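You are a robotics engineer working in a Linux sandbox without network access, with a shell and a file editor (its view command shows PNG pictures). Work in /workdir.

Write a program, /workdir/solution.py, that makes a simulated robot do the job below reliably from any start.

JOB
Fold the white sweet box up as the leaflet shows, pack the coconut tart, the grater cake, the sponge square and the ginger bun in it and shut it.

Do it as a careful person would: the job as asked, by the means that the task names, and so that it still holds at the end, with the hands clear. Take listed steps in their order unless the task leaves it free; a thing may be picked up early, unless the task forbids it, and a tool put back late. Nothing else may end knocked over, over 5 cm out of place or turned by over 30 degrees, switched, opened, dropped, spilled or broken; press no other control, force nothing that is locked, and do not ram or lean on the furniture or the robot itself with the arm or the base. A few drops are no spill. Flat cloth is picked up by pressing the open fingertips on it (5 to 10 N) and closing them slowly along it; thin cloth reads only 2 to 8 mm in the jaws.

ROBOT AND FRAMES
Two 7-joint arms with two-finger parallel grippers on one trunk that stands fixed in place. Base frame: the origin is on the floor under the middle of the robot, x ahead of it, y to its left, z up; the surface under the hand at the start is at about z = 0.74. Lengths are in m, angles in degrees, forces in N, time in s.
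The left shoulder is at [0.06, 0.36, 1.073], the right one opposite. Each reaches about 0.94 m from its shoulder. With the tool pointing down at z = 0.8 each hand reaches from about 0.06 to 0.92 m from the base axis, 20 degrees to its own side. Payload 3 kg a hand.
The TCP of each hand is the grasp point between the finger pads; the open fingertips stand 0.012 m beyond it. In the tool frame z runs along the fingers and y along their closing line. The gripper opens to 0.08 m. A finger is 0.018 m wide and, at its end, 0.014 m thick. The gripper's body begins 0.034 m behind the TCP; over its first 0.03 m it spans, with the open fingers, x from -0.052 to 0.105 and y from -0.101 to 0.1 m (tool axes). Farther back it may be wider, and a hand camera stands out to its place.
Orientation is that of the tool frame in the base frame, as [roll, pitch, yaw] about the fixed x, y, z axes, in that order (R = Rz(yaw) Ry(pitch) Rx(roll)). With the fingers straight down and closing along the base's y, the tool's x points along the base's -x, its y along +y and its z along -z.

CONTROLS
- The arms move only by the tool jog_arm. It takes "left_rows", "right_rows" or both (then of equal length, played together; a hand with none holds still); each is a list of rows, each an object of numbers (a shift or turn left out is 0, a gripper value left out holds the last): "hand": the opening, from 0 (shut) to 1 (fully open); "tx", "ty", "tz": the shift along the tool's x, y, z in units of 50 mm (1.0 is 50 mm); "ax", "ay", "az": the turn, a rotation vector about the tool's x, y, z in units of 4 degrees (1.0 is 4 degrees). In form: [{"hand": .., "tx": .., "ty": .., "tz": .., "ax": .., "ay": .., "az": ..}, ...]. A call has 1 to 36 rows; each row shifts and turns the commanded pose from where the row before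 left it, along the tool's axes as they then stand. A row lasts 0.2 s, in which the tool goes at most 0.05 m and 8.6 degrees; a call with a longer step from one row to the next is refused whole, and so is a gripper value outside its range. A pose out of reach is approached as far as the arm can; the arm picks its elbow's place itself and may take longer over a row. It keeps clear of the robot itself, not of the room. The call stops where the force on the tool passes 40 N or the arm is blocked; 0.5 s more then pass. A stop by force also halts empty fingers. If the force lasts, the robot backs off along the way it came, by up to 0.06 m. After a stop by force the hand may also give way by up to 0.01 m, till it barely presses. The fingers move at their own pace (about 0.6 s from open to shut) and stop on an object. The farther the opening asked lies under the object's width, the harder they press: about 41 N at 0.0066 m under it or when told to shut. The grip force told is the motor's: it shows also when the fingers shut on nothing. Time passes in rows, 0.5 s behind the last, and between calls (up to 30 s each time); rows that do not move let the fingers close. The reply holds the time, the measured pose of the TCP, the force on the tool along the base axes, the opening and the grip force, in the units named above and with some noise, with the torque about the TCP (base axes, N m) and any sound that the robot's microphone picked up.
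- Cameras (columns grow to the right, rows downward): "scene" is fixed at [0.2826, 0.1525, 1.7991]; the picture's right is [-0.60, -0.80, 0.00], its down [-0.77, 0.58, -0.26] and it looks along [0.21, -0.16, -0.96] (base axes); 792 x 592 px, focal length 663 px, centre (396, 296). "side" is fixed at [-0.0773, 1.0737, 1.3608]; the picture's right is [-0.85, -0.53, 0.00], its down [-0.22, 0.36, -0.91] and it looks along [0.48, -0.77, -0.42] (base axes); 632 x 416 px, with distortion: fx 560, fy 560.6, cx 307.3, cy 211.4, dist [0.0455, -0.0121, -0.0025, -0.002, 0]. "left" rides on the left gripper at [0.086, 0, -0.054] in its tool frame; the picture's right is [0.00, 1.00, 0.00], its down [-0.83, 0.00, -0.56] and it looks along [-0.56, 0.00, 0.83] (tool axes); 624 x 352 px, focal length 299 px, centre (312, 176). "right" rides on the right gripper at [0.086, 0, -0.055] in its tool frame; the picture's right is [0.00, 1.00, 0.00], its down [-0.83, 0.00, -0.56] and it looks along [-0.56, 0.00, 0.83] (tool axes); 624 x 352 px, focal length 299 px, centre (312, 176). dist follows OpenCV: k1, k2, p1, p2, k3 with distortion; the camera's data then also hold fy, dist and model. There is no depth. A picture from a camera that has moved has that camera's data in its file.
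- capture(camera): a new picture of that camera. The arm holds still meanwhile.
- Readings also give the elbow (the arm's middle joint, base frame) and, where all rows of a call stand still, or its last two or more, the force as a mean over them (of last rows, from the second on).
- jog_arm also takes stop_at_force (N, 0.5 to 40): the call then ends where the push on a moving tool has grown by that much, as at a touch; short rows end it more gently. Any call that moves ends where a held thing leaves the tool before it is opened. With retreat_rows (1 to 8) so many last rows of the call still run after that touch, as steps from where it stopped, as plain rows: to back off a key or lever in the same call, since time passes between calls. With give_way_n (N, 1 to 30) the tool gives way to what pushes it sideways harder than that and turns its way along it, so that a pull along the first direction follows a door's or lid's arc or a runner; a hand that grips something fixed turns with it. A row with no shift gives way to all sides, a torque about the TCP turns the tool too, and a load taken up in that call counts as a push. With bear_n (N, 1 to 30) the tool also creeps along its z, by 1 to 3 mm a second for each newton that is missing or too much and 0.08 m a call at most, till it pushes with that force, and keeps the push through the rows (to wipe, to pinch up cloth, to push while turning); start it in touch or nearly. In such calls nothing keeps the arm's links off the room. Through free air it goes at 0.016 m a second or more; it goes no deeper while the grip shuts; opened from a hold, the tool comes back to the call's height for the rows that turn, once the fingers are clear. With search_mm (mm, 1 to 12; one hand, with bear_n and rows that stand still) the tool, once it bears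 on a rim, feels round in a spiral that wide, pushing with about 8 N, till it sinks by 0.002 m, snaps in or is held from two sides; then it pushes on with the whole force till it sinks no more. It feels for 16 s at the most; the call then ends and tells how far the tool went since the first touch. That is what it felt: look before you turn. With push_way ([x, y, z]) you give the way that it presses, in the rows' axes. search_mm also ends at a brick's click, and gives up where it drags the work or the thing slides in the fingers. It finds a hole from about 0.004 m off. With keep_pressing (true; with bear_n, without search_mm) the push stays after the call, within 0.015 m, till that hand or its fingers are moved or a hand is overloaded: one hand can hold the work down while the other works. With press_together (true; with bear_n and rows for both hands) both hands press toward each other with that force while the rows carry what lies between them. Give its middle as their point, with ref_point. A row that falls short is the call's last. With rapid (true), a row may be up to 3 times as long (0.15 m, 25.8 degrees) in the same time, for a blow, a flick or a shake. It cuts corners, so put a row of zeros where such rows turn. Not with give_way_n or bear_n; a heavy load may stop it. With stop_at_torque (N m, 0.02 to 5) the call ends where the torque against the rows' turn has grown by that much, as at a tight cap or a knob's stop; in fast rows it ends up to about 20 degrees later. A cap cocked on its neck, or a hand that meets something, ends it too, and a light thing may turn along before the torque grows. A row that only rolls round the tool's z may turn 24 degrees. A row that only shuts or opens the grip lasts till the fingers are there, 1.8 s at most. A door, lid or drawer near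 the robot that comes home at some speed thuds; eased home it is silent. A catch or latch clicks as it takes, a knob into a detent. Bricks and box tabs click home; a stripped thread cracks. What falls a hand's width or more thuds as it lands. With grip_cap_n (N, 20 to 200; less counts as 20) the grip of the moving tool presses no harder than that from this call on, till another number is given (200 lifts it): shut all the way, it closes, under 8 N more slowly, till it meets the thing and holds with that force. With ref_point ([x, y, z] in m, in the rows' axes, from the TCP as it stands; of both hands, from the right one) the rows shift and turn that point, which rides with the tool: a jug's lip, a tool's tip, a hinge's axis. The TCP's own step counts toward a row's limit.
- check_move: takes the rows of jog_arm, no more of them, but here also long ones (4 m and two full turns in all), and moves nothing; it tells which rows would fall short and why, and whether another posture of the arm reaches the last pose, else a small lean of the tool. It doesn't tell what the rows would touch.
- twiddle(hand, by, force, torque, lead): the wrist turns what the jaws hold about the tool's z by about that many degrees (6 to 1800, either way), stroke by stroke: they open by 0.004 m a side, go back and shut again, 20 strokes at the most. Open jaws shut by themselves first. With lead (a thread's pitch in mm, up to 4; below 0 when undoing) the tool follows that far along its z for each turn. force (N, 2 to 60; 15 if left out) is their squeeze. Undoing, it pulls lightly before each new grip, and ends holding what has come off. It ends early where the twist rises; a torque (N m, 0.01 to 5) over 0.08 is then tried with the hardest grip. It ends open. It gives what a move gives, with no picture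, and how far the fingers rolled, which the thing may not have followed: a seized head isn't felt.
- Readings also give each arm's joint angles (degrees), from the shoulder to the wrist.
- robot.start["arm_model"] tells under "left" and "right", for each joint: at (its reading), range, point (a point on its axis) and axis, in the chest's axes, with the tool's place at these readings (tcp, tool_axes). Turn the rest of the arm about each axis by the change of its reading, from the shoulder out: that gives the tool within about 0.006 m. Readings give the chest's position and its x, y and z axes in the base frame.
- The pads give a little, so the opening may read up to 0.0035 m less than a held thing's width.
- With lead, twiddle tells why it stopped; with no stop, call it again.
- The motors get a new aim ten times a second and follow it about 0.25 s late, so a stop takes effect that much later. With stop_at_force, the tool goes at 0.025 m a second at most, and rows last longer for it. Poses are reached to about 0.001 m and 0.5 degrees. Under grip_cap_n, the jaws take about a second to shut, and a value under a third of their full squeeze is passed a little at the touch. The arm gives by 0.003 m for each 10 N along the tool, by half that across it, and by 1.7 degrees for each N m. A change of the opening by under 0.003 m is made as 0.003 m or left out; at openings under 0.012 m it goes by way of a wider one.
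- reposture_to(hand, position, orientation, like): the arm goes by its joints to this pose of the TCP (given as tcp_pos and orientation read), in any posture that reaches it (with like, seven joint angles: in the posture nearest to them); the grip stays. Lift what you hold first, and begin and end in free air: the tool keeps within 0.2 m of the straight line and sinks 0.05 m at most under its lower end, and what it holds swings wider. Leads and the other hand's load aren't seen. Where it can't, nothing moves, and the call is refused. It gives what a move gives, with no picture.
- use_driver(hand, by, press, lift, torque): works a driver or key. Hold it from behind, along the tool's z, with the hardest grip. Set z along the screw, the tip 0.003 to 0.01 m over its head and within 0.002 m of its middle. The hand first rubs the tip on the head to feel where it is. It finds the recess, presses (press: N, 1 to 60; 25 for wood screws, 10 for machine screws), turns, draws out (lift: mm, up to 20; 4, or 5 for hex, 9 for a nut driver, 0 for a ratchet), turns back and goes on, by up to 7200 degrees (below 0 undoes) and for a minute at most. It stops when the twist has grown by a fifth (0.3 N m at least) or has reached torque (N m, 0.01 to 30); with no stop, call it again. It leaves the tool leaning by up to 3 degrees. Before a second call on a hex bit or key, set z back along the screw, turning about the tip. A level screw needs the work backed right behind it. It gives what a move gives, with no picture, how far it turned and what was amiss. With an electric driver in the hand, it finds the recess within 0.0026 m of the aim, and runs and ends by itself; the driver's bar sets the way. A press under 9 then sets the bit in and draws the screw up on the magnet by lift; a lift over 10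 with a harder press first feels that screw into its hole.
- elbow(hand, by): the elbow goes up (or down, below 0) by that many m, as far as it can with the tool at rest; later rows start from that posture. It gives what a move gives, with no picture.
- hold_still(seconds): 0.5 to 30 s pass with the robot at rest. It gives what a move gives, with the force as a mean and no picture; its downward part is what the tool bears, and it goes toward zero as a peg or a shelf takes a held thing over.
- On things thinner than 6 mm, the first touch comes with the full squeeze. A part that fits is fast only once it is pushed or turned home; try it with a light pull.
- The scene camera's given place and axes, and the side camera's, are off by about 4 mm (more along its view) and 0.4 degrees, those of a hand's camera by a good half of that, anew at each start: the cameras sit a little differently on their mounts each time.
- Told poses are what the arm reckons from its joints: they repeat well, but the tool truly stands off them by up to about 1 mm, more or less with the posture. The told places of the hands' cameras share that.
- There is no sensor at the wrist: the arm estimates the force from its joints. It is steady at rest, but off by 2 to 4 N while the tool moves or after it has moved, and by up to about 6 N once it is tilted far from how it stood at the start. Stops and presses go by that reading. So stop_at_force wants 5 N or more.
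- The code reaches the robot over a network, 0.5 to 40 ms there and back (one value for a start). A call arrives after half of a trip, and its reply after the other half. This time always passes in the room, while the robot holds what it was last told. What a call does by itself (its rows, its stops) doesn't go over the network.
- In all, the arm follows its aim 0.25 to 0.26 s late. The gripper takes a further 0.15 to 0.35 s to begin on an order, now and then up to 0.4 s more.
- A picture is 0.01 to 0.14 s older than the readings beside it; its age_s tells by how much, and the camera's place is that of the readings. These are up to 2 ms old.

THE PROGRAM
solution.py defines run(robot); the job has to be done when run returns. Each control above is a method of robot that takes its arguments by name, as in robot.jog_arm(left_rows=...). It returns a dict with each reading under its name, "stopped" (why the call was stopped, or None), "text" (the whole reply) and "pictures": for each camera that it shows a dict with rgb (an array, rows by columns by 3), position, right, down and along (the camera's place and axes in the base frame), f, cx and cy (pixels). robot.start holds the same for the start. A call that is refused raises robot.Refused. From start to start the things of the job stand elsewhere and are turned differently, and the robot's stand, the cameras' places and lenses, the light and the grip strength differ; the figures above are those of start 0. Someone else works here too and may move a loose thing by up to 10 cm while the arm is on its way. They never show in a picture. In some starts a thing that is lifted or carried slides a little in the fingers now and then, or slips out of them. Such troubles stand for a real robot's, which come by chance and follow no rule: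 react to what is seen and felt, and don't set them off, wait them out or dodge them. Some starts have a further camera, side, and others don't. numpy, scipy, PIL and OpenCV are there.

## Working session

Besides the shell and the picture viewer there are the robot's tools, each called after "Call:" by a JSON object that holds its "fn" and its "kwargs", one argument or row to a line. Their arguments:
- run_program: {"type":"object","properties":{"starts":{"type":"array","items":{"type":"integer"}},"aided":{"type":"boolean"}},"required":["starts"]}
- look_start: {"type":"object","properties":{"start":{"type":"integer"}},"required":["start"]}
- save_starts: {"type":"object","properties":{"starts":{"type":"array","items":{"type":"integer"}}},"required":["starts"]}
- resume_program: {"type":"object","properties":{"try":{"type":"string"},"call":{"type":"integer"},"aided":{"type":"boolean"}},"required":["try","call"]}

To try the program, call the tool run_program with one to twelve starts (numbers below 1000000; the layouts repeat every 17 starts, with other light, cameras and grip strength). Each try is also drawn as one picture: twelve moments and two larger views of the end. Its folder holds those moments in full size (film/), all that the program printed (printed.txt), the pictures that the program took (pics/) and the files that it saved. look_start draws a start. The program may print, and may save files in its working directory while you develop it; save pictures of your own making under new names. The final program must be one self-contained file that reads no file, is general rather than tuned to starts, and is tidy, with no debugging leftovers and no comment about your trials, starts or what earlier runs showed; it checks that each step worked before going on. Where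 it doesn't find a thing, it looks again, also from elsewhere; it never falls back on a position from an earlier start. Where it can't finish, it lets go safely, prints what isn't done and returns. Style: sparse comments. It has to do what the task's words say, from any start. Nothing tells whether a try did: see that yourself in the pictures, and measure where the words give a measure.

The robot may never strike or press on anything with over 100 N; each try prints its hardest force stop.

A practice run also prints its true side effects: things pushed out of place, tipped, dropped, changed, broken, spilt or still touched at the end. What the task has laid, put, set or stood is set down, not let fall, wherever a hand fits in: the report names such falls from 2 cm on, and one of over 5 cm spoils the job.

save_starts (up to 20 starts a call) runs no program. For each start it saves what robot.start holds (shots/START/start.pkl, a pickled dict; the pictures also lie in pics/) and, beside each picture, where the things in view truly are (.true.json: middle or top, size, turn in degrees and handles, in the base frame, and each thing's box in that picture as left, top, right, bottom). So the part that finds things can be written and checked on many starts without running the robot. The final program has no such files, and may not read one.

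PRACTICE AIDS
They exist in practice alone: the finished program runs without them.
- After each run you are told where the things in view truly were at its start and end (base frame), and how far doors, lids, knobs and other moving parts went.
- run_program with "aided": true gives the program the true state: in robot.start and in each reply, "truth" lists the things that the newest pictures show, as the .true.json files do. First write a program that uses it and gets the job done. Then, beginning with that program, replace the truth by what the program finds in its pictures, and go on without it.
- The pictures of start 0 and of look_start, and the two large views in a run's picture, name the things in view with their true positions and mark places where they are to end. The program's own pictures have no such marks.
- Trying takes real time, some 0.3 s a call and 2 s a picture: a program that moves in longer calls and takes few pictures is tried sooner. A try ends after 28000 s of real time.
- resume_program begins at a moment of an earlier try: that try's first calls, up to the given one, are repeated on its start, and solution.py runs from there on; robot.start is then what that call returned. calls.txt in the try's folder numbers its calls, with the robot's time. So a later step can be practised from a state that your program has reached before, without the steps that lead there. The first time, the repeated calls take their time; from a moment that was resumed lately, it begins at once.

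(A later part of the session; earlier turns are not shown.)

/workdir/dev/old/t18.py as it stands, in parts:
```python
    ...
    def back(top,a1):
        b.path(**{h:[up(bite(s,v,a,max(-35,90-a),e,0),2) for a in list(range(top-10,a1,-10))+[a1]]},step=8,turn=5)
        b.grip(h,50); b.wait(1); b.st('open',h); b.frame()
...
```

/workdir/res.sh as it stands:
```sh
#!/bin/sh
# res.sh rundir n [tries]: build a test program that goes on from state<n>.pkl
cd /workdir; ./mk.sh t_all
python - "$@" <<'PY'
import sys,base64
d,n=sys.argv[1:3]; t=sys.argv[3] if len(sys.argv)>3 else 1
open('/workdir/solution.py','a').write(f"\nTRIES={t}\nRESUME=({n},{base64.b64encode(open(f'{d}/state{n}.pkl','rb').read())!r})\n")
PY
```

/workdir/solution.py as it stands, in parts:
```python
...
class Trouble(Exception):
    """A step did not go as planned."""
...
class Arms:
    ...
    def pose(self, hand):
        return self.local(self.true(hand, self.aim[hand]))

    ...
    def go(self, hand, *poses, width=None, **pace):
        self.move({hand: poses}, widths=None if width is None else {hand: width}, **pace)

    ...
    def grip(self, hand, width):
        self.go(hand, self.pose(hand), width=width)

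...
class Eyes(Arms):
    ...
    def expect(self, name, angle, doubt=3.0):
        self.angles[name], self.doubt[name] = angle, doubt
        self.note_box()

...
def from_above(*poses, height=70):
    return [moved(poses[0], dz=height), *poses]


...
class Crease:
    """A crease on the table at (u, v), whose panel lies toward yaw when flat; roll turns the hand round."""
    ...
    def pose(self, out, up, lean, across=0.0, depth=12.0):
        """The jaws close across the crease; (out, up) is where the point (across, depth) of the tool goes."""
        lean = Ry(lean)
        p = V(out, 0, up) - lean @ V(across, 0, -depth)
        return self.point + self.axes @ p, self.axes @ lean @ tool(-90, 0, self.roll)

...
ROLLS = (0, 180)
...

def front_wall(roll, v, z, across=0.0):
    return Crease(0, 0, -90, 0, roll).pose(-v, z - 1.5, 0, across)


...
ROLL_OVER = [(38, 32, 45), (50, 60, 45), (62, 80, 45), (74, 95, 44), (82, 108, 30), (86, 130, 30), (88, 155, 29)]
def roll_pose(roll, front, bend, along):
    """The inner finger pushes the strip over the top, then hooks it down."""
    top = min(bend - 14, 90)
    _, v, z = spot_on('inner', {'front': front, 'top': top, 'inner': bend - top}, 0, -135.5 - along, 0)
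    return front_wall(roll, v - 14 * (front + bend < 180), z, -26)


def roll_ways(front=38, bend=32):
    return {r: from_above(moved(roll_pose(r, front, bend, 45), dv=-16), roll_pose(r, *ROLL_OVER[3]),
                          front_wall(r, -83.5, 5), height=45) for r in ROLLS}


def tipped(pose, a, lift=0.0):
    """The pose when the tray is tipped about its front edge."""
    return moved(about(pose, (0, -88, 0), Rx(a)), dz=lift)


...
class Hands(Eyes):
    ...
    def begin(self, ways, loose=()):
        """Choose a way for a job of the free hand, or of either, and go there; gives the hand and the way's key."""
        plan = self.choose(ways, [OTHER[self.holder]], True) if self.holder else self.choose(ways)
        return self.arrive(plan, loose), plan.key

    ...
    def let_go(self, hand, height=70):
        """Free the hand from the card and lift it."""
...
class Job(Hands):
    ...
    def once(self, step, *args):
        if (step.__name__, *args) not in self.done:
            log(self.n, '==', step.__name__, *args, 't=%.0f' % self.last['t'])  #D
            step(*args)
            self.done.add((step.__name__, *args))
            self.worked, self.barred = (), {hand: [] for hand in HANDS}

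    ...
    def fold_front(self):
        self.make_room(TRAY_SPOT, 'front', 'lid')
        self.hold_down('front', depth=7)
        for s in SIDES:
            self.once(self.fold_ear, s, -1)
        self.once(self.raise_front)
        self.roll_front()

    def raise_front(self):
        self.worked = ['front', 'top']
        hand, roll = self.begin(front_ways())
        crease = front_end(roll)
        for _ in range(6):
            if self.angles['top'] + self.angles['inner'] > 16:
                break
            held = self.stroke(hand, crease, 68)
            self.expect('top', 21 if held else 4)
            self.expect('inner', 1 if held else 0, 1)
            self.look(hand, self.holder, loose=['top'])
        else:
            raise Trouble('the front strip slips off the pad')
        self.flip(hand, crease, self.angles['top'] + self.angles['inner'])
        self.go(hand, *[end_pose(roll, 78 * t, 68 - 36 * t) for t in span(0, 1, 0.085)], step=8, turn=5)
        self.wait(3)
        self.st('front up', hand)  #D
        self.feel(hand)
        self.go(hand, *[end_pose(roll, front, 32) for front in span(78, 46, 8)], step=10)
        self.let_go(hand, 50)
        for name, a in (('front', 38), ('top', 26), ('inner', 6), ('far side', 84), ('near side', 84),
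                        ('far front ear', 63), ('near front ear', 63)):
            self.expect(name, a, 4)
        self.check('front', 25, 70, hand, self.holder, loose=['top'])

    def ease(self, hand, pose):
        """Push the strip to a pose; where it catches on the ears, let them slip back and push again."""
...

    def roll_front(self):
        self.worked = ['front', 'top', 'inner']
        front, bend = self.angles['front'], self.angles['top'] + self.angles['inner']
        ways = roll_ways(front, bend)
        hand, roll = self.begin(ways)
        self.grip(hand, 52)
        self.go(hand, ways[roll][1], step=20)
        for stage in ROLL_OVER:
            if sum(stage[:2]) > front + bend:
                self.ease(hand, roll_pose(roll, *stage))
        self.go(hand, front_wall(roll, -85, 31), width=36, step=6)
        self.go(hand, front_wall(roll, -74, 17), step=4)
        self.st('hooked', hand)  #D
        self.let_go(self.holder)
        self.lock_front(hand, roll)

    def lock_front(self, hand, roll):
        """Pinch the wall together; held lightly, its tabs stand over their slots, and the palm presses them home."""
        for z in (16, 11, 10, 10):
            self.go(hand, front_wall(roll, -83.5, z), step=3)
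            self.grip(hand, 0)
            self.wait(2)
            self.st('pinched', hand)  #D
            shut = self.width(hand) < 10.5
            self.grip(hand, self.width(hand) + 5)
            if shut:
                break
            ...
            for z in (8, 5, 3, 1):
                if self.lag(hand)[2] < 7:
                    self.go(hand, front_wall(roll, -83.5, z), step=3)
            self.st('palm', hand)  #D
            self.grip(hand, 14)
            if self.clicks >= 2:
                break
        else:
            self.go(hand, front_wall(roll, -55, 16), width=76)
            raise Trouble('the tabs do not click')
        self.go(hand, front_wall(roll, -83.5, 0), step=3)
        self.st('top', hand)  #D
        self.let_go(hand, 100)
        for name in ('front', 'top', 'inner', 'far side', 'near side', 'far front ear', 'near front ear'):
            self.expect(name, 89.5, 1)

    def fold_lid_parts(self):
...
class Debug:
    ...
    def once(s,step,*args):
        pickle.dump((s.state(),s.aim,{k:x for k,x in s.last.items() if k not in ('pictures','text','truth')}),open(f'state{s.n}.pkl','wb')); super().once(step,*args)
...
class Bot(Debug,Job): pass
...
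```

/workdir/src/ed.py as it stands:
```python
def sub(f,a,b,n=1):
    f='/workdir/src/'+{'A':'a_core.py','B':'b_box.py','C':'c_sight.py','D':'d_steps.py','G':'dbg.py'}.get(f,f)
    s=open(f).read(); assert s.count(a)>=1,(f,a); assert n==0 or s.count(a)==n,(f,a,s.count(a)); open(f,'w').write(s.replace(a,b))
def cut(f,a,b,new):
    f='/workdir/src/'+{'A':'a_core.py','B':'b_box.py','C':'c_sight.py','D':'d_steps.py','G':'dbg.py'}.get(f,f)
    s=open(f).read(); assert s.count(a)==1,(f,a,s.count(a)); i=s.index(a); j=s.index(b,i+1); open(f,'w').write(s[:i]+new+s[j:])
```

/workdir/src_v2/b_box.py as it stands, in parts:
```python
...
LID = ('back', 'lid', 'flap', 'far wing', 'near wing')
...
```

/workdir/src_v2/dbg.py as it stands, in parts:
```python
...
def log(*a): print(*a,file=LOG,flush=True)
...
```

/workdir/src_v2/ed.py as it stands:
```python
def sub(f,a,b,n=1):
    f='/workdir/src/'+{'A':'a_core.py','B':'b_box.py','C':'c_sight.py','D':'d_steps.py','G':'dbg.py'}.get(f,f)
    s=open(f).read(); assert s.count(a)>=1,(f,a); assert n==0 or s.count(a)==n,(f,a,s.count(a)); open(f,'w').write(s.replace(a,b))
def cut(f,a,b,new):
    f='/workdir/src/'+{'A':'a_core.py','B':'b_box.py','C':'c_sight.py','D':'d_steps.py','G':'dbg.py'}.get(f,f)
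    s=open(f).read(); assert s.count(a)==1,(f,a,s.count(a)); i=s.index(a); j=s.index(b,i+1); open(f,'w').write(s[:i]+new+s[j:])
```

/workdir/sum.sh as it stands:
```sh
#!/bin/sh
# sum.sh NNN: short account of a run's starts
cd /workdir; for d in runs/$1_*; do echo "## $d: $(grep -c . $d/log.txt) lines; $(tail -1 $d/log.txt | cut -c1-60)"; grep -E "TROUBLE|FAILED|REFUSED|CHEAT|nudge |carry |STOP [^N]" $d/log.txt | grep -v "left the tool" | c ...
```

Call:
{"fn": "run_program", "kwargs": {
  "starts": [48,65,69],
  "aided": true
}}

```text
start 48: the program ran to its end; ended at 212 s after 139 calls; force stops 0; side effects: none; picture: runs/141_start48/film.png
truly, at the start (base frame, m): white sweet box middle [0.564, 0.172, 0.741], turned 41.0 degrees; coconut tart middle [0.489, -0.227, 0.762], turned -61.0 degrees; white sweet box inside top [0.563, 0.173, 0.743], turned 41.0 degrees; grater cake middle [0.561, -0.188, 0.762], turned -57.0 degrees; sponge square middle [0.633, -0.148, 0.762], turned -66.0 degrees; ginger bun middle [0.705, -0.108, 0.762], turned -61.0 degrees; white sweet box right side middle [0.644, 0.241, 0.741], turned to -0.0 degrees (shut 90.0, open 0.0); white sweet box back wall middle [0.491, 0.256, 0.741], turned to -0.0 degrees (shut 90.0, open 0.0); white sweet box right back ear middle [0.572, 0.325, 0.741], turned to 0.0 degrees (shut 90.0, open 0.0); white sweet box front wall middle [0.637, 0.087, 0.741], turned to -0.0 degrees (shut 90.0, open 0.0); white sweet box right front ear middle [0.718, 0.156, 0.741], turned to -0.0 degrees (shut 90.0, open 0.0); white sweet box left side middle [0.484, 0.102, 0.741], turned to 0.0 degrees (shut 90.0, open 0.0); white sweet box wall top middle [0.655, 0.066, 0.741],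 turned to -0.0 degrees (shut 90.0, open 0.0); white sweet box left back ear middle [0.411, 0.186, 0.741], turned to 0.0 degrees (shut 90.0, open 0.0); cooling board middle [0.597, -0.168, 0.746], turned -61.0 degrees; white sweet box lid middle [0.422, 0.336, 0.741], turned to -0.0 degrees (shut 90.0, open 0.0)
truly, at the end (base frame, m): white sweet box middle [0.563, 0.169, 0.741], turned 41.0 degrees; coconut tart middle [0.489, -0.227, 0.762], turned -61.0 degrees; white sweet box inside top [0.561, 0.17, 0.743], turned 41.0 degrees; grater cake middle [0.561, -0.188, 0.762], turned -57.0 degrees; sponge square middle [0.633, -0.148, 0.762], turned -66.0 degrees; ginger bun middle [0.705, -0.108, 0.762], turned -61.0 degrees; white sweet box right side middle [0.631, 0.229, 0.764], turned to 68.5 degrees (shut 90.0, open 0.0); white sweet box right front ear middle [0.705, 0.144, 0.764], turned to 0.0 degrees (shut 90.0, open 0.0); white sweet box right back ear middle [0.558, 0.312, 0.764], turned to 0.0 degrees (shut 90.0, open 0.0); white sweet box front wall middle [0.636, 0.085, 0.742], turned to 0.2 degrees (shut 90.0, open 0.0); white sweet box back wall middle [0.489, 0.253, 0.742], turned to 0.0 degrees (shut 90.0, open 0.0); white sweet box wall top middle [0.654, 0.064, 0.742], turned to -0.0 degrees (shut 90.0, open 0.0); white sweet box inner wall middle [0.672, 0.044, 0.742], turned to -0.0 degrees (shut 90.0, open 0.0); white sweet box left side middle [0.483, 0.099, 0.742], turned to 0.8 degrees (shut 90.0, open 0.0); leaflet middle [0.892, 0.222, 0.873], turned -89.0 degrees; white sweet box right lid wing middle [0.49, 0.398, 0.742], turned to 0.0 degrees (shut 90.0, open 0.0)
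truly, parts that move: white sweet box right side turns from 90 (shut) to 0 (open) degrees: -0 at the start, -0 to 120.3 on the way, 68.5 at the end; white sweet box back wall turns from 90 (shut) to 0 (open) degrees: -0 at the start, -0.2 to 0.1 on the way, 0 at the end; white sweet box right back ear turns from 90 (shut) to 0 (open) degrees: 0 at the start, 0 to 0 on the way, 0 at the end; white sweet box front wall turns from 90 (shut) to 0 (open) degrees: -0 at the start, -0 to 0.2 on the way, 0.2 at the end; white sweet box right front ear turns from 90 (shut) to 0 (open) degrees: -0 at the start, -0 to -0 on the way, 0 at the end; white sweet box left side turns from 90 (shut) to 0 (open) degrees: 0 at the start, 0 to 0.8 on the way, 0.8 at the end; white sweet box wall top turns from 90 (shut) to 0 (open) degrees: -0 at the start, -0 to -0 on the way, -0 at the end; white sweet box left back ear turns from 90 (shut) to 0 (open) degrees: 0 at the start, 0 to 0.2 on the way, 0.2 at the end

start 65: the program ran to its end; ended at 213 s after 139 calls; force stops 0; side effects: none; picture: runs/141_start65/film.png
truly, at the start (base frame, m): white sweet box middle [0.564, 0.172, 0.741], turned 41.0 degrees; coconut tart middle [0.489, -0.228, 0.762], turned -61.0 degrees; white sweet box inside top [0.563, 0.173, 0.743], turned 41.0 degrees; grater cake middle [0.561, -0.188, 0.762], turned -57.0 degrees; sponge square middle [0.633, -0.148, 0.762], turned -66.0 degrees; ginger bun middle [0.705, -0.108, 0.762], turned -61.0 degrees; white sweet box left side middle [0.484, 0.102, 0.741], turned to 0.0 degrees (shut 90.0, open 0.0); white sweet box front wall middle [0.637, 0.087, 0.741], turned to -0.0 degrees (shut 90.0, open 0.0); white sweet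 box left front ear middle [0.557, 0.017, 0.741], turned to -0.0 degrees (shut 90.0, open 0.0); white sweet box back wall middle [0.491, 0.256, 0.741], turned to -0.0 degrees (shut 90.0, open 0.0); white sweet box left back ear middle [0.412, 0.186, 0.741], turned to 0.0 degrees (shut 90.0, open 0.0); white sweet box wall top middle [0.655, 0.066, 0.741], turned to -0.0 degrees (shut 90.0, open 0.0); white sweet box right side middle [0.645, 0.241, 0.741], turned to -0.0 degrees (shut 90.0, open 0.0); white sweet box inner wall middle [0.673, 0.045, 0.741], turned to 0.0 degrees (shut 90.0, open 0.0); white sweet box right front ear middle [0.718, 0.155, 0.741], turned to -0.0 degrees (shut 90.0, open 0.0); cooling board middle [0.597, -0.168, 0.746], turned -61.0 degrees
truly, at the end (base frame, m): white sweet box middle [0.563, 0.17, 0.741], turned 41.0 degrees; coconut tart middle [0.489, -0.228, 0.762], turned -61.0 degrees; white sweet box inside top [0.562, 0.171, 0.743], turned 41.0 degrees; grater cake middle [0.561, -0.188, 0.762], turned -57.0 degrees; sponge square middle [0.633, -0.148, 0.762], turned -66.0 degrees; ginger bun middle [0.705, -0.108, 0.762], turned -61.0 degrees; white sweet box right side middle [0.631, 0.23, 0.764], turned to 68.2 degrees (shut 90.0, open 0.0); white sweet box right front ear middle [0.706, 0.145, 0.764], turned to 0.0 degrees (shut 90.0, open 0.0); white sweet box right back ear middle [0.558, 0.313, 0.764], turned to 0.0 degrees (shut 90.0, open 0.0); white sweet box front wall middle [0.637, 0.086, 0.742], turned to 0.0 degrees (shut 90.0, open 0.0); white sweet box back wall middle [0.49, 0.253, 0.742], turned to 0.0 degrees (shut 90.0, open 0.0); white sweet box wall top middle [0.656, 0.065, 0.742], turned to -0.0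 degrees (shut 90.0, open 0.0); white sweet box inner wall middle [0.674, 0.045, 0.742], turned to -0.0 degrees (shut 90.0, open 0.0); white sweet box left side middle [0.484, 0.099, 0.742], turned to 0.9 degrees (shut 90.0, open 0.0); leaflet middle [0.892, 0.222, 0.873], turned -89.0 degrees; white sweet box right lid wing middle [0.489, 0.398, 0.742], turned to -0.0 degrees (shut 90.0, open 0.0)
truly, parts that move: white sweet box left side turns from 90 (shut) to 0 (open) degrees: 0 at the start, 0 to 0.9 on the way, 0.9 at the end; white sweet box front wall turns from 90 (shut) to 0 (open) degrees: -0 at the start, -0 to 0.1 on the way, 0 at the end; white sweet box left front ear turns from 90 (shut) to 0 (open) degrees: -0 at the start, -0 to 0.1 on the way, 0.1 at the end; white sweet box back wall turns from 90 (shut) to 0 (open) degrees: -0 at the start, -0 to 0.3 on the way, 0 at the end; white sweet box left back ear turns from 90 (shut) to 0 (open) degrees: 0 at the start, 0 to 0.1 on the way, 0.1 at the end; white sweet box wall top turns from 90 (shut) to 0 (open) degrees: -0 at the start, -0 to -0 on the way, -0 at the end; white sweet box right side turns from 90 (shut) to 0 (open) degrees: -0 at the start, -0 to 119.9 on the way, 68.2 at the end; white sweet box inner wall turns from 90 (shut) to 0 (open) degrees: 0 at the start, 0 to 0 on the way, -0 at the end

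start 69: the program ran to its end; ended at 254 s after 145 calls; force stops 0; side effects: none; picture: runs/141_start69/film.png
truly, at the start (base frame, m): white sweet box middle [0.382, 0.224, 0.741], turned -16.0 degrees; coconut tart middle [0.568, -0.017, 0.762], turned -162.0 degrees; white sweet box inside top [0.383, 0.226, 0.743], turned -16.0 degrees; grater cake middle [0.593, -0.095, 0.762], turned -158.0 degrees; sponge square middle [0.619, -0.173, 0.762], turned -167.0 degrees; ginger bun middle [0.644, -0.251, 0.762], turned -162.0 degrees; leaflet middle [0.752, 0.352, 0.873], turned -87.0 degrees; white sweet box right back ear middle [0.514, 0.302, 0.741], turned to 0.0 degrees (shut 90.0, open 0.0); white sweet box right lid wing middle [0.534, 0.41, 0.741], turned to 0.0 degrees (shut 90.0, open 0.0); white sweet box right side middle [0.485, 0.195, 0.741], turned to 0.0 degrees (shut 90.0, open 0.0); cooling board middle [0.606, -0.134, 0.746], turned -162.0 degrees; white sweet box back wall middle [0.412, 0.331, 0.741], turned to -0.0 degrees (shut 90.0, open 0.0); white sweet box lid middle [0.441, 0.433, 0.741], turned to 0.0 degrees (shut 90.0, open 0.0); white sweet box right front ear middle [0.454, 0.087, 0.741], turned to -0.0 degrees (shut 90.0, open 0.0); white sweet box lid flap middle [0.468, 0.531, 0.741], turned to 0.0 degrees (shut 90.0, open 0.0); white sweet box front wall middle [0.352, 0.117, 0.741], turned to -0.0 degrees (shut 90.0, open 0.0)
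truly, at the end (base frame, m): white sweet box middle [0.378, 0.223, 0.741], turned -15.0 degrees; coconut tart middle [0.568, -0.017, 0.762], turned -162.0 degrees; white sweet box inside top [0.378, 0.225, 0.743], turned -15.0 degrees; grater cake middle [0.593, -0.095, 0.762], turned -158.0 degrees; sponge square middle [0.619, -0.173, 0.762], turned -167.0 degrees; ginger bun middle [0.644, -0.251, 0.762], turned -162.0 degrees; white sweet box right side middle [0.468, 0.199, 0.763], turned to 60.6 degrees (shut 90.0, open 0.0); white sweet box right back ear middle [0.496, 0.306, 0.763], turned to 0.0 degrees (shut 90.0, open 0.0); white sweet box right front ear middle [0.439, 0.09, 0.763], turned to 0.0 degrees (shut 90.0, open 0.0); white sweet box back wall middle [0.406, 0.331, 0.741], turned to 0.0 degrees (shut 90.0, open 0.0); white sweet box front wall middle [0.349, 0.116, 0.742], turned to 0.2 degrees (shut 90.0, open 0.0); white sweet box wall top middle [0.342, 0.089, 0.742], turned to -0.0 degrees (shut 90.0, open 0.0); white sweet box inner wall middle [0.335, 0.062, 0.742], turned to -0.0 degrees (shut 90.0, open 0.0); white sweet box left side middle [0.275, 0.25, 0.742], turned to 1.0 degrees (shut 90.0, open 0.0); white sweet box right lid wing middle [0.527, 0.412, 0.742], turned to 0.0 degrees (shut 90.0, open 0.0); white sweet box left back ear middle [0.304, 0.357, 0.742], turned to 0.1 degrees (shut 90.0, open 0.0)
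truly, parts that move: white sweet box right back ear turns from 90 (shut) to 0 (open) degrees: 0 at the start, 0 to 0 on the way, 0 at the end; white sweet box right lid wing turns from 90 (shut) to 0 (open) degrees: 0 at the start, 0 to 0 on the way, 0 at the end; white sweet box right side turns from 90 (shut) to 0 (open) degrees: 0 at the start, 0 to 107.3 on the way, 60.6 at the end; white sweet box back wall turns from 90 (shut) to 0 (open) degrees: -0 at the start, -0.1 to 0.1 on the way, 0 at the end; white sweet box lid turns from 90 (shut) to 0 (open) degrees: 0 at the start, 0 to 0 on the way, -0 at the end; white sweet box right front ear turns from 90 (shut) to 0 (open) degrees: -0 at the start, -0 to -0 on the way, 0 at the end; white sweet box lid flap turns from 90 (shut) to 0 (open) degrees: 0 at the start, 0 to 0 on the way, 0 at the end; white sweet box front wall turns from 90 (shut) to 0 (open) degrees: -0 at the start, -0 to 0.2 on the way, 0.2 at the end
```

```bash
cd /workdir; ./sum.sh 141; grep -hE "^leaflet|^S |stroke" runs/141*/log.txt | cut -c1-150
```

```text
## runs/141_start48: 55 lines; END t=211 pics 44
## runs/141_start65: 55 lines; END t=213 pics 44
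## runs/141_start69: 55 lines; END t=254 pics 44
18:12:40
leaflet True [877.4 213.  864.9]
leaflet True [876.5 213.5 864.9]
S [ 0.1 -0.9 -0.1] (np.float64(368.0), np.int64(-540), np.int64(850)) [ 599. -160.  746.]
leaflet True [879.5 208.2 864.9]
leaflet True [877.5 207.5 864.9]
S [ 0.6 -0.9 -0.1] (np.float64(372.0), np.int64(-550), np.int64(850)) [ 603. -165.  746.]
115 stroke l[76. 26. 51.] e[2.2 1.1 0.3] w74.5/3 RS=50 box[-1.1  1.5  1. ] 1 t0
leaflet True [885.4 216.7 864.9]
leaflet True [880.5 213.2 864.9]
S [ 0.2 -0.6 -0.2] (np.float64(368.0), np.int64(-540), np.int64(850)) [ 600. -169.  746.]
leaflet True [882.4 210.5 864.9]
leaflet True [881.4 210.5 864.9]
S [ 0.1 -0.7 -0.3] (np.float64(368.0), np.int64(-540), np.int64(850)) [ 597. -171.  746.]
115 stroke l[74. 26. 53.] e[2.3 1.1 0.8] w75.0/3 RS=51 box[-1.2  0.5  1. ] 1 t0
leaflet True [746.3 342.2 864.9]
leaflet True [746.3 342.2 864.9]
S [ 0.1 -0.5  0.1] (np.float64(224.0), np.int64(-390), np.int64(860)) [ 611. -133.  746.]
leaflet True [737.4 337.5 864.9]
leaflet True [740.2 336.7 864.9]
S [ 0.  -0.6  0.1] (np.float64(212.0), np.int64(-390), np.int64(760)) [ 607. -135.  746.]
117 stroke l[71. 26. 53.] e[2.2 0.6 1.5] w74.5/2 RS=53 box[-3.7  2.7  1. ] 1 t0
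```

```bash
cd /workdir; for d in runs/130_* runs/131_*; do echo -n "${d#runs/}:$(grep -c ' light ' $d/log.txt)/$(grep -c ' eased ' $d/log.txt)/$(grep -c ' pinched ' $d/log.txt) "; done; echo; sed -n '/raise_front/,/== fold_lid_parts/p' runs/130_start33/log.txt | sed -E 's/ (RS|LS|RB|LB|LID|RW|LW|FL|BW)\??=[0-9.-]+//g; s/ box.*//' | cut -c1-150; ls runs/130_start33/state*
```

```text
130_start29:1/0/1 130_start30:1/0/2 130_start31:1/0/3 130_start32:1/0/1 130_start33:1/0/3 130_start34:1/0/2 130_start35:0/0/0 130_start36:1/0/3 130_start37:2/0/1 130_start38:3/0/2 130_start39:1/0/1 130_start40:1/0/3 131_start41:1/2/1 131_start43:1/0/1 131_start46:1/0/2 
266 == raise_front t=376
266 plan r 0 room 48
269 look rl d1 sh0.82 [627. 199.  -9.] err[-0.5 -1.4 -0. ]  0.3s
272 table r[  -0. -156.   14.] e[-0.1 -0.4  2.5] w74.4/1 LF=60 RF=60
278 prelude r[  -0. -155.   16.] e[-0.4  0.   0.2] w74.0/0 LF=60 RF=60
293 stroke r[   1. -128.   62.] e[ 1.2 -2.9  0.8] w75.2/3 FW=5 LF=60 IW=15 WT=35 RF=60
297 look rl d2 sh0.87 [627. 200.  -9.] err[-0.7 -1.2  0.2] WT=12(13)~2.3 0.6s
300 table r[   0. -157.   15.] e[ 0.4 -0.9  2.2] w74.0/0 LF=60 IW=-1.2 WT=13 RF=60
306 prelude r[  -0. -156.   16.] e[-0.3 -1.2  0.1] w74.0/0 LF=60 WT=14 RF=60
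321 stroke r[  -0. -114.   62.] e[-0.1 -1.8  1.2] w74.6/2 FW=11 LF=60 IW=12 WT=50 RF=60
325 look rl d0 sh0.88 [627. 200.  -9.] err[-0.9 -1.   0. ] WT=26(25)~2.3 0.5s
329 shut r[  -1. -178.   32.] e[-0.6 -1.1  3.8] w8.8/20 LF=60 IW=4 WT=26 RF=60
331 flip r[  -1. -158.   54.] e[-0.5 -2.9  1.3] w2.4/20 FW=1.9 LF=60 IW=12 WT=52 RF=60
333 front up r[ -1. -81. 102.] e[-0.6 -2.6  0.7] w2.4/20 FW=68 LF=81 IW=3.0 WT=41 RF=81
339 look rl d0 sh0.91 [627. 200.  -9.] err[-0.9 -0.8  0. ] FW=35(35)~2.1 WT=28(31)~4.9 IW=6(1)(88) 0.6s
339 plan r 0 room 53
342 look rl d1 sh0.91 [628. 200.  -9.] err[-0.3 -0.7  0.2](88) 0.3s
345 roll r[   0. -183.   85.] e[0.2 0.3 0.3] w52.2/0 FW=36 LF=62 IW=2.0 WT=36 RF=62
346 roll r[  -0. -146.   94.] e[ 0.  -0.6 -0.2] w52.0/0 FW=52 LF=73 IW=6 WT=49 RF=73
347 roll r[  -1. -116.   88.] e[-0.5 -0.1  1.2] w52.0/0 FW=65 LF=80 IW=10 WT=64 RF=80
348 roll r[ -1. -95.  76.] e[-0.6  2.3  3.9] w52.4/0 FW=79 LF=98 IW=13 WT=72 RF=99
349 roll r[ -0. -88.  63.] e[-0.3  1.5  2.8] w52.2/0 FW=84 LF=89 IW=12 WT=88 RF=89
350 roll r[ -1. -88.  56.] e[-0.6  1.9  5.8] w52.2/0 FW=86 LF=89 IW=24 WT=92 RF=89
351 roll r[ -1. -93.  47.] e[-0.7  3.4  3.8] w53.8/3 FW=88 LF=90 IW=56 WT=87 RF=90
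353 hooked r[ -1. -73.  29.] e[-1.   1.1  0.5] w36.0/1 FW=88 LF=90 IW=50 WT=95 RF=90
358 pinched r[ -0. -83.  28.] e[-0.5  0.5  0.4] w17.8/21 FW=90 LF=90 IW=86 WT=80 RF=90
362 pinched r[  0. -84.  24.] e[ 0.  -0.2  0.9] w14.4/11 FW=90 LF=90 IW=101 WT=71 RF=90
366 pinched r[ -0. -84.  22.] e[-0.1 -0.   0.2] w9.0/20 FW=90 LF=90 IW=108 WT=72 RF=90
370 light r[ -0. -84.  23.] e[-0.2 -0.  -0.5] w9.6/3 FW=90 LF=90 IW=104 WT=76 RF=90
372 jog_arm TEXT ['heard: click, click'] STOP None
374 palm r[  0. -83.  19.] e[0.3 0.1 5.8] w10.0/3 FW=90 LF=90 IW=99 WT=81 RF=90
376 top r[  1. -82.  19.] e[0.5 1.4 6.7] w13.6/0 FW=90 LF=90 IW=98 WT=81 RF=90
379 == fold_lid_parts t=511
runs/130_start33/state0.pkl
runs/130_start33/state156.pkl
runs/130_start33/state162.pkl
runs/130_start33/state180.pkl
runs/130_start33/state197.pkl
runs/130_start33/state212.pkl
runs/130_start33/state229.pkl
runs/130_start33/state236.pkl
runs/130_start33/state251.pkl
runs/130_start33/state266.pkl
runs/130_start33/state379.pkl
runs/130_start33/state38.pkl
runs/130_start33/state386.pkl
runs/130_start33/state408.pkl
runs/130_start33/state426.pkl
runs/130_start33/state463.pkl
runs/130_start33/state497.pkl
runs/130_start33/state531.pkl
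runs/130_start33/state570.pkl
runs/130_start33/state609.pkl
runs/130_start33/state645.pkl
runs/130_start33/state676.pkl
runs/130_start33/state94.pkl
```

```bash
cd /workdir; PYTHONPATH=src python - <<'E'
from ed import *
sub('D','''def front_wall(roll, v, z, across=0.0):
    return Crease(0, 0, -90, 0, roll).pose(-v, z - 1.5, 0, across)
''','''def front_wall(roll, v, z, across=0.0, lean=0.0):
    return Crease(0, 0, -90, 0, roll).pose(-v, z - 1.5, lean, across)
''')
sub('D','''def tipped(pose, a, lift=0.0):''','''def gather_ways():
    """Ways for the outer finger to stand the wall up again when its strip has sprung back."""
    return {r: from_above(front_wall(r, -130, 33, 38, 10), front_wall(r, -90, 40, 38, 12), front_wall(r, -83.5, 5), height=45)
            for r in ROLLS}


def tipped(pose, a, lift=0.0):''')
cut('D',"        self.once(self.raise_front)\n","    def raise_front",'''        self.once(self.raise_front)
        self.worked = ['front', 'top', 'inner']
        front, bend = self.angles['front'], self.angles['top'] + self.angles['inner']
        if front < 82 or bend < 160:
            self.lock_front(*self.roll_front(front, bend) if bend < 98 else self.gather_front())
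        else:
            self.let_go(self.holder)
        for name in (*self.worked, 'far side', 'near side', 'far front ear', 'near front ear'):
            self.expect(name, 89.5, 1)

''')
cut('D',"    def roll_front(self):","        for z in (16, 11, 10, 10):",'''    def roll_front(self, front, bend):
        ways = roll_ways(front, bend)
        hand, roll = self.begin(ways)
        self.grip(hand, 52)
        self.go(hand, ways[roll][1], step=20)
        for stage in ROLL_OVER:
            if sum(stage[:2]) > front + bend:
                self.ease(hand, roll_pose(roll, *stage))
        self.go(hand, front_wall(roll, -85, 31), width=36, step=6)
        return hand, roll

    def gather_front(self):
        ways = gather_ways()
        hand, roll = self.begin(ways)
        self.grip(hand, 76)
        self.go(hand, *ways[roll][1:3], step=8)
        self.st('gather', hand)  #D
        for width, z, lean in ((62, 40, 12), (48, 38, 10), (36, 30, 0)):
            self.go(hand, front_wall(roll, -91, z, width / 2, lean), width=width, step=5)
            self.st('gather', hand)  #D
        return hand, roll

    def lock_front(self, hand, roll):
        """Pinch the wall together; held lightly, its tabs stand over their slots, and the palm presses them home."""
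        self.go(hand, front_wall(roll, -74, 17), step=4)
        self.st('hooked', hand)  #D
        self.let_go(self.holder)
        # where the strip would rest if it sprang back
        self.angles.update(front=52, top=54, inner=60)
''')
sub('D','''        self.let_go(hand, 100)
        for name in ('front', 'top', 'inner', 'far side', 'near side', 'far front ear', 'near front ear'):
            self.expect(name, 89.5, 1)
''','''        self.let_go(hand, 100)
''')
E
./res.sh runs/130_start33 266 4; cat >> solution.py <<'E'
Bot.fold_lid_parts=halt
_st=Bot.st; shots={'roll':6,'pinched':1,'light':1}
def st(s,tag,*h):
    _st(s,tag,*h)
    if tag in shots:
        shots[tag]-=1
        if shots[tag]==0: raise Trouble('injected at '+tag)
Bot.st=st
E
```

```text
(no output)
```

Call:
{"fn": "resume_program", "kwargs": {
  "try": "130_start33",
  "call": 266,
  "aided": true
}}

```text
start 33: the program ran to its end; ended at 584 s after 149 calls; force stops 0; side effects: none; picture: runs/142_start33/film.png
truly, at the start (base frame, m): white sweet box middle [0.609, 0.234, 0.741], turned -19.0 degrees; coconut tart middle [0.732, -0.286, 0.762], turned -14.0 degrees; white sweet box inside top [0.61, 0.236, 0.743], turned -19.0 degrees; grater cake middle [0.752, -0.207, 0.762], turned -10.0 degrees; sponge square middle [0.772, -0.127, 0.762], turned -19.0 degrees; ginger bun middle [0.792, -0.048, 0.762], turned -14.0 degrees; white sweet box back wall middle [0.646, 0.339, 0.741], turned to -0.0 degrees (shut 90.0, open 0.0); white sweet box left back ear middle [0.546, 0.373, 0.741], turned to 0.0 degrees (shut 90.0, open 0.0); white sweet box left side middle [0.509, 0.269, 0.741], turned to 0.0 degrees (shut 90.0, open 0.0); white sweet box right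 back ear middle [0.746, 0.304, 0.741], turned to 0.0 degrees (shut 90.0, open 0.0); white sweet box lid middle [0.681, 0.439, 0.741], turned to 0.0 degrees (shut 90.0, open 0.0); white sweet box right side middle [0.709, 0.199, 0.741], turned to 0.0 degrees (shut 90.0, open 0.0); white sweet box left lid wing middle [0.591, 0.474, 0.741], turned to 0.0 degrees (shut 90.0, open 0.0); white sweet box front wall middle [0.572, 0.129, 0.741], turned to -0.0 degrees (shut 90.0, open 0.0); white sweet box left front ear middle [0.472, 0.163, 0.741], turned to -0.0 degrees (shut 90.0, open 0.0); white sweet box right lid wing middle [0.772, 0.41, 0.741], turned to 0.0 degrees (shut 90.0, open 0.0)
truly, at the end (base frame, m): white sweet box middle [0.797, -0.332, 0.765], turned -99.0 degrees; coconut tart middle [0.732, -0.286, 0.762], turned -14.0 degrees; white sweet box inside top [0.799, -0.333, 0.766], turned -99.0 degrees; grater cake middle [0.752, -0.207, 0.762], turned -10.0 degrees; sponge square middle [0.772, -0.127, 0.762], turned -19.0 degrees; ginger bun middle [0.792, -0.048, 0.762], turned -14.0 degrees
truly, parts that move: white sweet box back wall turns from 90 (shut) to 0 (open) degrees: -0 at the start, -1.8 to 3.8 on the way, 2 at the end; white sweet box left back ear turns from 90 (shut) to 0 (open) degrees: 0 at the start, -33.9 to 154.6 on the way, 87.3 at the end; white sweet box left side turns from 90 (shut) to 0 (open) degrees: 0 at the start, -0.1 to 149.8 on the way, 86.6 at the end; white sweet box right back ear turns from 90 (shut) to 0 (open) degrees: 0 at the start, -29 to 155.1 on the way, 87.5 at the end; white sweet box lid turns from 90 (shut) to 0 (open) degrees: 0 at the start, -0.1 to 1.4 on the way, 0 at the end; white sweet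 box right side turns from 90 (shut) to 0 (open) degrees: 0 at the start, 0 to 148.6 on the way, 86.1 at the end; white sweet box left lid wing turns from 90 (shut) to 0 (open) degrees: 0 at the start, 0 to 1.4 on the way, 1.1 at the end; white sweet box front wall turns from 90 (shut) to 0 (open) degrees: -0 at the start, -0.3 to 90 on the way, 49.9 at the end
While rolling the front wall over: injected at roll
While rolling the front wall over: injected at pinched
While rolling the front wall over: the box does not look as it should
While rolling the front wall over: the box does not look as it should
Not done: rolling the front wall over; folding the back wall, the flap and the wings; bending the lid; packing the coconut tart; packing the grater cake; packing the sponge square; packing the ginger bun; tucking the wings in; shutting the lid
```

```bash
cd /workdir; cat > fl.sh <<'E'
d=$(ls -d /workdir/runs/* | tail -1); sed -E 's/ (RS|LS|RB|LB|LID|RW|LW|FL|BW)\??=[0-9.-]+(\([0-9-]+\))?//g; s/ box.*//' $d/log.txt | grep -v " plan " | cut -c1-150; grep -A12 Traceback $d/printed.txt | tail -8
E
sh fl.sh | sed -n '/front up/,$p'
```

```text
333 front up r[ -1. -79. 102.] e[-0.4 -1.2  0.9] w2.4/20 LF=82 FW=71 WT=38 IW=1.9 RF=82
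339 look rl d0 sh0.92 [627. 200.  -9.] err[-0.7 -0.8  0.1] FW=36(37)~2.1 WT=29(31)~4.9 IW=6(1) 0.7s
342 look rl d1 sh0.91 [628. 200.  -9.] err[-0.2 -0.8  0.1]  0.3s
345 roll r[   0. -146.   94.] e[ 0.4 -0.9 -0.5] w52.0/0 LF=73 FW=53 WT=48 IW=5 RF=73
346 roll r[   0. -116.   87.] e[ 0.1 -0.5  0.5] w52.0/0 LF=80 FW=65 WT=64 IW=10 RF=80
347 roll r[ -0. -97.  75.] e[-0.1  0.9  3.4] w52.4/0 LF=97 FW=78 WT=72 IW=13 RF=98
348 roll r[  0. -90.  63.] e[ 0.3 -0.   2.8] w52.2/0 LF=89 FW=84 WT=88 IW=12 RF=89
349 roll r[  0. -89.  55.] e[0.1 1.1 5.5] w52.0/0 LF=89 FW=85 WT=90 IW=28 RF=89
350 roll r[ -0. -94.  46.] e[-0.1  2.5  3.2] w53.6/3 LF=90 FW=88 WT=88 IW=58 RF=90
350 TROUBLE injected at roll
350 halt l[  0. 130.  17.] e[2.3 1.6 6.9] w70.0/0 r[ -0. -94.  46.] e[-0.1  2.5  3.2] w53.6/3 LF=90 FW=88 WT=88 IW=58 RF=90
364 look slr d1 sh0.99 [627. 200.  -9.] err[ 0.2 -0.6  0.1] FW=46(44)~0.7 WT=62(47)~7.8 IW=7(27)~8.8 RF=65(82) LF=63(83) 0.9s
364 == fold_front t=497
364 make_room front 1.3s
367 look ls d1 sh0.98 [627. 200.  -9.] err[ 0.2 -1.4  0.2] LF=63(83) 0.5s
370 hold l[  0. 129.  17.] e[ 0.1 -0.3  7. ] w70.0/0 LF=83 FW?=44 WT?=47 IW?=27 RF?=82
373 look rl d0 sh0.93 [627. 200.  -9.] err[ 0.1 -1.3  0.2] WT=63(47) IW=5(27) RF=65(82) 0.3s
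376 roll r[  -0. -116.   87.] e[ 0.1 -0.5 -0. ] w52.2/0 LF=84 FW=58 WT=56 IW=29 RF=84
377 roll r[ -0. -98.  73.] e[-0.1 -0.3  0.8] w52.2/0 LF=86 FW=68 WT=67 IW=35 RF=88
378 roll r[  0. -89.  63.] e[0.2 0.  3. ] w52.4/0 LF=88 FW=76 WT=70 IW=40 RF=88
379 roll r[  0. -88.  56.] e[0.1 1.5 5.7] w52.8/1 LF=89 FW=80 WT=70 IW=53 RF=89
380 roll r[  0. -91.  51.] e[0.  5.6 7.7] w54.6/5 LF=89 FW=83 WT=54 IW=81 RF=89
381 eased r[  -1. -101.   59.] e[-0.7  3.9  4.2] w54.2/4 LF=89 FW=81 WT=63 IW=63 RF=89
382 roll r[  1. -95.  45.] e[0.8 1.1 2.5] w53.2/1 LF=89 FW=87 WT=72 IW=80 RF=89
384 hooked r[  0. -75.  30.] e[ 0.2 -0.5  0.6] w36.2/1 LF=89 FW=87 WT=79 IW=70 RF=89
389 pinched r[  0. -84.  28.] e[ 0.2 -0.6  0.3] w9.0/20 LF=90 FW=90 WT=71 IW=109 RF=90
389 TROUBLE injected at pinched
389 halt l[ -0. 136.  81.] e[-0.  -0.3 -0.1] w70.0/0 r[  0. -84.  28.] e[ 0.2 -0.6  0.3] w9.0/20 LF=90 FW=90 WT=71 IW=109 RF=90
395 repost left [-43.9  -5.1   8.7 125.1   1.2  54.9 -35.5] [-35.  -5.   0. 125.   0.  55. -35.]
396 reposture_to TEXT ['heard: thud'] STOP None
404 LOOK FAILED sh0.00 [627. 200.  -9.] err[-169.9  531.7   90.4] FW=52~15.0 WT=54~15.0 IW=60~15.0
404 TROUBLE the
404 halt l[-197.  440.  335.] e[ 0.5 -0.5 -0.1] w70.0/0 r[-89. -65. 298.] e[-0.4  0.7 -0. ] w30.0/0 LF?=84 FW?=50 WT?=46 IW?=62 RF?=84
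413 LOOK FAILED sh0.00 [627. 200.  -9.] err[-169.9  531.7   90.4] FW=52~15.0 WT=54~15.0 IW=60~15.0
413 TROUBLE the
413 halt l[-197.  440.  336.] e[ 0.7 -0.9  0.2] w70.0/0 r[-88. -67. 298.] e[ 0.9 -1.  -0. ] w30.0/0 LF?=84 FW?=50 WT?=46 IW?=62 RF?=84
END t=584 pics 23
```

```bash
cd /workdir; PYTHONPATH=src python - <<'E'
from ed import *
cut('D',"        self.once(self.raise_front)\n","    def raise_front",'''        self.once(self.raise_front)
        self.worked = ['front', 'top', 'inner', 'far front ear', 'near front ear']
        front, bend = self.angles['front'], self.angles['top'] + self.angles['inner']
        if front < 82 or bend < 160:
            hand, roll = self.roll_front(front, bend) if bend < 98 else self.gather_front()
            try:
                self.lock_front(hand, roll)
            except Trouble:
                # the strip springs back and would wedge between half-open jaws
                self.angles.update(front=50, top=48, inner=60)
                self.go(hand, front_wall(roll, -55, 16), width=76)
                raise
            self.let_go(hand, 100)
        else:
            self.let_go(self.holder)
        for name in (*self.worked, 'far side', 'near side'):
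            self.expect(name, 89.5, 1)

''')
sub('D','''        # where the strip would rest if it sprang back
        self.angles.update(front=52, top=54, inner=60)
''','')
sub('D','''            self.go(hand, front_wall(roll, -55, 16), width=76)
            raise Trouble('the tabs''','''            raise Trouble('the tabs''')
sub('D','''        self.st('top', hand)  #D
        self.let_go(hand, 100)
''','''        self.st('top', hand)  #D
''')
E
cat > inj2.txt <<'E'
Bot.fold_lid_parts=halt
_st=Bot.st; shots={'roll':6,'pinched':1,'light':1}
def st(s,tag,*h):
    _st(s,tag,*h)
    if tag in shots:
        shots[tag]-=1
        if shots[tag]==0: raise Trouble('injected at '+tag)
Bot.st=st
E
./res.sh runs/130_start33 266 4; cat inj2.txt >> solution.py
```

```text
(no output)
```

Call:
{"fn": "resume_program", "kwargs": {
  "try": "130_start33",
  "call": 266,
  "aided": true
}}

```text
start 33: the program ran to its end; ended at 641 s after 190 calls; force stops 0; side effects: none; picture: runs/143_start33/film.png
truly, at the start (base frame, m): white sweet box middle [0.609, 0.234, 0.741], turned -19.0 degrees; coconut tart middle [0.732, -0.286, 0.762], turned -14.0 degrees; white sweet box inside top [0.61, 0.236, 0.743], turned -19.0 degrees; grater cake middle [0.752, -0.207, 0.762], turned -10.0 degrees; sponge square middle [0.772, -0.127, 0.762], turned -19.0 degrees; ginger bun middle [0.792, -0.048, 0.762], turned -14.0 degrees; white sweet box back wall middle [0.646, 0.339, 0.741], turned to -0.0 degrees (shut 90.0, open 0.0); white sweet box left back ear middle [0.546, 0.373, 0.741], turned to 0.0 degrees (shut 90.0, open 0.0); white sweet box left side middle [0.509, 0.269, 0.741], turned to 0.0 degrees (shut 90.0, open 0.0); white sweet box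 right back ear middle [0.746, 0.304, 0.741], turned to 0.0 degrees (shut 90.0, open 0.0); white sweet box lid middle [0.681, 0.439, 0.741], turned to 0.0 degrees (shut 90.0, open 0.0); white sweet box right side middle [0.709, 0.199, 0.741], turned to 0.0 degrees (shut 90.0, open 0.0); white sweet box left lid wing middle [0.591, 0.474, 0.741], turned to 0.0 degrees (shut 90.0, open 0.0); white sweet box front wall middle [0.572, 0.129, 0.741], turned to -0.0 degrees (shut 90.0, open 0.0); white sweet box left front ear middle [0.472, 0.163, 0.741], turned to -0.0 degrees (shut 90.0, open 0.0); white sweet box right lid wing middle [0.772, 0.41, 0.741], turned to 0.0 degrees (shut 90.0, open 0.0)
truly, at the end (base frame, m): white sweet box middle [0.561, 0.209, 0.741], turned -8.0 degrees; coconut tart middle [0.732, -0.286, 0.762], turned -14.0 degrees; white sweet box inside top [0.561, 0.21, 0.743], turned -8.0 degrees; grater cake middle [0.752, -0.207, 0.762], turned -10.0 degrees; sponge square middle [0.772, -0.127, 0.762], turned -19.0 degrees; ginger bun middle [0.792, -0.048, 0.762], turned -14.0 degrees; white sweet box lid flap middle [0.606, 0.524, 0.742], turned to 0.0 degrees (shut 90.0, open 0.0); white sweet box left lid wing middle [0.497, 0.441, 0.742], turned to 1.0 degrees (shut 90.0, open 0.0); white sweet box lid middle [0.591, 0.424, 0.741], turned to -0.0 degrees (shut 90.0, open 0.0)
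truly, parts that move: white sweet box back wall turns from 90 (shut) to 0 (open) degrees: -0 at the start, -0.4 to 1.9 on the way, -0 at the end; white sweet box left back ear turns from 90 (shut) to 0 (open) degrees: 0 at the start, 0 to 88.3 on the way, 87.6 at the end; white sweet box left side turns from 90 (shut) to 0 (open) degrees: 0 at the start, 0 to 90.1 on the way, 89.5 at the end; white sweet box right back ear turns from 90 (shut) to 0 (open) degrees: 0 at the start, 0 to 88.5 on the way, 87.9 at the end; white sweet box lid turns from 90 (shut) to 0 (open) degrees: 0 at the start, 0 to 0.7 on the way, -0 at the end; white sweet box right side turns from 90 (shut) to 0 (open) degrees: 0 at the start, 0 to 90.3 on the way, 89.4 at the end; white sweet box left lid wing turns from 90 (shut) to 0 (open) degrees: 0 at the start, 0 to 1.1 on the way, 1 at the end; white sweet box front wall turns from 90 (shut) to 0 (open) degrees: -0 at the start, -0.1 to 90 on the way, 89.6 at the end
While rolling the front wall over: injected at roll
While rolling the front wall over: the strip catches on the ears
While rolling the front wall over: injected at pinched
While rolling the front wall over: injected at light
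Not done: rolling the front wall over; folding the back wall, the flap and the wings; bending the lid; packing the coconut tart; packing the grater cake; packing the sponge square; packing the ginger bun; tucking the wings in; shutting the lid
```

```bash
cd /workdir; sh fl.sh | sed -n '/TROUBLE/,$p' | grep -v " roll r"
```

```text
322 TROUBLE injected at roll
322 halt l[  1. 130.  17.] e[2.4 1.9 7. ] w70.0/0 r[ -0. -88.  55.] e[-0.5  1.2  5.2] w52.2/0 LF=90 FW=88 WT=98 IW=18 RF=90
336 look slr d0 sh0.99 [628. 201.  -8.] err[-0.4  0.  -0.2] FW=45(44)~0.6 WT=38(49)~3.8 IW=14(5)~4.0 RF=80(82)~3.8 LF=56(83)~2.3 1.4s
336 == fold_front t=465
336 make_room front 1.1s
339 look ls d1 sh0.98 [628. 200.  -8.] err[-0.4 -0.7 -0.1] LF=57(83) 0.5s
342 hold l[ -0. 130.  17.] e[-0.2  0.6  7.1] w69.6/0 LF=83 FW?=44 WT?=49 IW?=5 RF?=82
345 look rl d0 sh0.93 [628. 201.  -8.] err[-0.4 -0.4 -0.1] WT=37(49) IW=15(5) 0.3s
353 eased r[ -0. -97.  63.] e[-0.5  0.6  1. ] w52.4/0 LF=89 FW=74 WT=88 IW=22 RF=89
355 eased r[ -0. -97.  63.] e[-0.2  0.6  1.3] w52.4/0 LF=88 FW=69 WT=86 IW=26 RF=88
357 eased r[ -0. -96.  64.] e[-0.3  1.4  1.9] w52.8/1 LF=88 FW=67 WT=84 IW=28 RF=88
359 eased r[  0. -96.  63.] e[-0.   1.8  1.5] w53.0/2 LF=88 FW=66 WT=83 IW=30 RF=88
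359 TROUBLE the strip catches on the ears
359 halt l[  1. 130.  17.] e[0.7 0.9 7.2] w69.6/0 r[  0. -96.  63.] e[-0.   1.8  1.5] w53.0/2 LF=88 FW=66 WT=83 IW=30 RF=88
373 look slr d1 sh0.99 [628. 201.  -8.] err[-0.  -0.6 -0.1] FW=45(44)~0.6 WT=37(49)~3.7 IW=28(16)~3.8 RF=81(82)~3.6 LF=58(83)~2.3 1.4s
373 == fold_front t=518
373 make_room front 1.1s
376 look ls d1 sh0.98 [628. 201.  -8.] err[-0.2 -1.4 -0.2] LF=59(83) 0.5s
379 hold l[  0. 130.  17.] e[0.3 0.  7.2] w70.0/0 LF=83 FW?=44 WT?=49 IW?=16 RF?=82
382 look rl d0 sh0.95 [628. 201.  -9.] err[-0.1 -1.1 -0.3] WT=31(49) IW=29(16) 0.3s
392 hooked r[ -0. -74.  30.] e[-0.1  0.3  1.1] w36.4/0 LF=89 FW=87 WT=78 IW=68 RF=89
397 pinched r[  1. -84.  28.] e[ 0.6 -0.1  0.2] w9.0/20 LF=90 FW=90 WT=71 IW=109 RF=90
398 TROUBLE injected at pinched
398 halt l[ -0. 136.  81.] e[ 0.2 -0.1 -0.5] w70.0/0 r[ -0. -55.  28.] e[-0.2  0.1 -0.5] w76.0/0 LF=90 FW=90 WT=74 IW=105 RF=90
403 repost left [-43.9  -5.    8.7 125.    1.3  55.  -36. ] [-35.  -5.   0. 125.   0.  55. -35.]
411 look slr d25 sh0.99 [631. 226.  -9.] err[-0.3  0.1  0.2] FW=90(90)~0.7 WT=37(74)~4.6 IW=66(105)~11.5 RF=86(90)~1.0 LF=86(90)~1.0 1.3s
411 == fold_front t=574
411 carry [630.7 226.1  -8.7] [560. 200.  -8.]
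414 look rs d0 sh0.98 [631. 226.  -9.] err[ 0.  -0.2  0.2] WT=38(74) IW=66(105) 0.5s
418 seize r[  1. -83.  40.] e[0.7 0.3 0.1] w9.2/20 LF=90 FW=90 WT=75 IW=106 RF=90
424 look rs d1 sh0.97 [559. 199.  -8.] err[ 0.2 -0.5  0. ] WT=38(75) IW=66(104) LF=85(90) 0.5s
424 make_room front 5.8s
427 look ls d0 sh0.97 [559. 199.  -8.] err[ 0.3 -0.8  0.2] WT=49(75) IW=69(104) LF=85(90) 0.5s
430 hold l[ -0. 130.  17.] e[-0.1  0.5  6.9] w70.0/0 LF=90 FW=90 WT=75 IW=104 RF=90
433 look rl d1 sh0.89 [559. 200.  -8.] err[0.2 0.3 0.1] WT=49(75) IW=69(104) RF=86(90) 0.3s
435 gather r[ -0. -55.  60.] e[-0.2  0.   0.5] w76.0/0 LF=90 FW=90 WT=75 IW=104 RF=90
436 gather r[ -0. -63.  59.] e[-0.3  0.6  0.6] w62.0/0 LF=90 FW=90 WT=76 IW=103 RF=90
437 gather r[  0. -69.  55.] e[0.2 0.2 0.7] w48.0/0 LF=90 FW=90 WT=76 IW=103 RF=90
438 gather r[ -0. -73.  42.] e[-0.5 -0.2  0.3] w36.0/0 LF=90 FW=90 WT=76 IW=103 RF=90
439 hooked r[ -1. -74.  29.] e[-0.7  0.4  0.5] w36.0/0 LF=90 FW=90 WT=76 IW=103 RF=90
444 pinched r[  0. -83.  29.] e[0.1 0.9 0.6] w9.2/20 LF=90 FW=90 WT=77 IW=103 RF=90
448 light r[  0. -83.  25.] e[0.2 0.3 0.5] w9.2/12 LF=90 FW=90 WT=78 IW=103 RF=90
449 TROUBLE injected at light
449 halt l[ -0. 136.  81.] e[-0.4  0.2  0.1] w70.0/0 r[ -0. -54.  28.] e[-0.   0.7  0.4] w76.0/0 LF=90 FW=90 WT=77 IW=102 RF=90
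END t=641 pics 33
```

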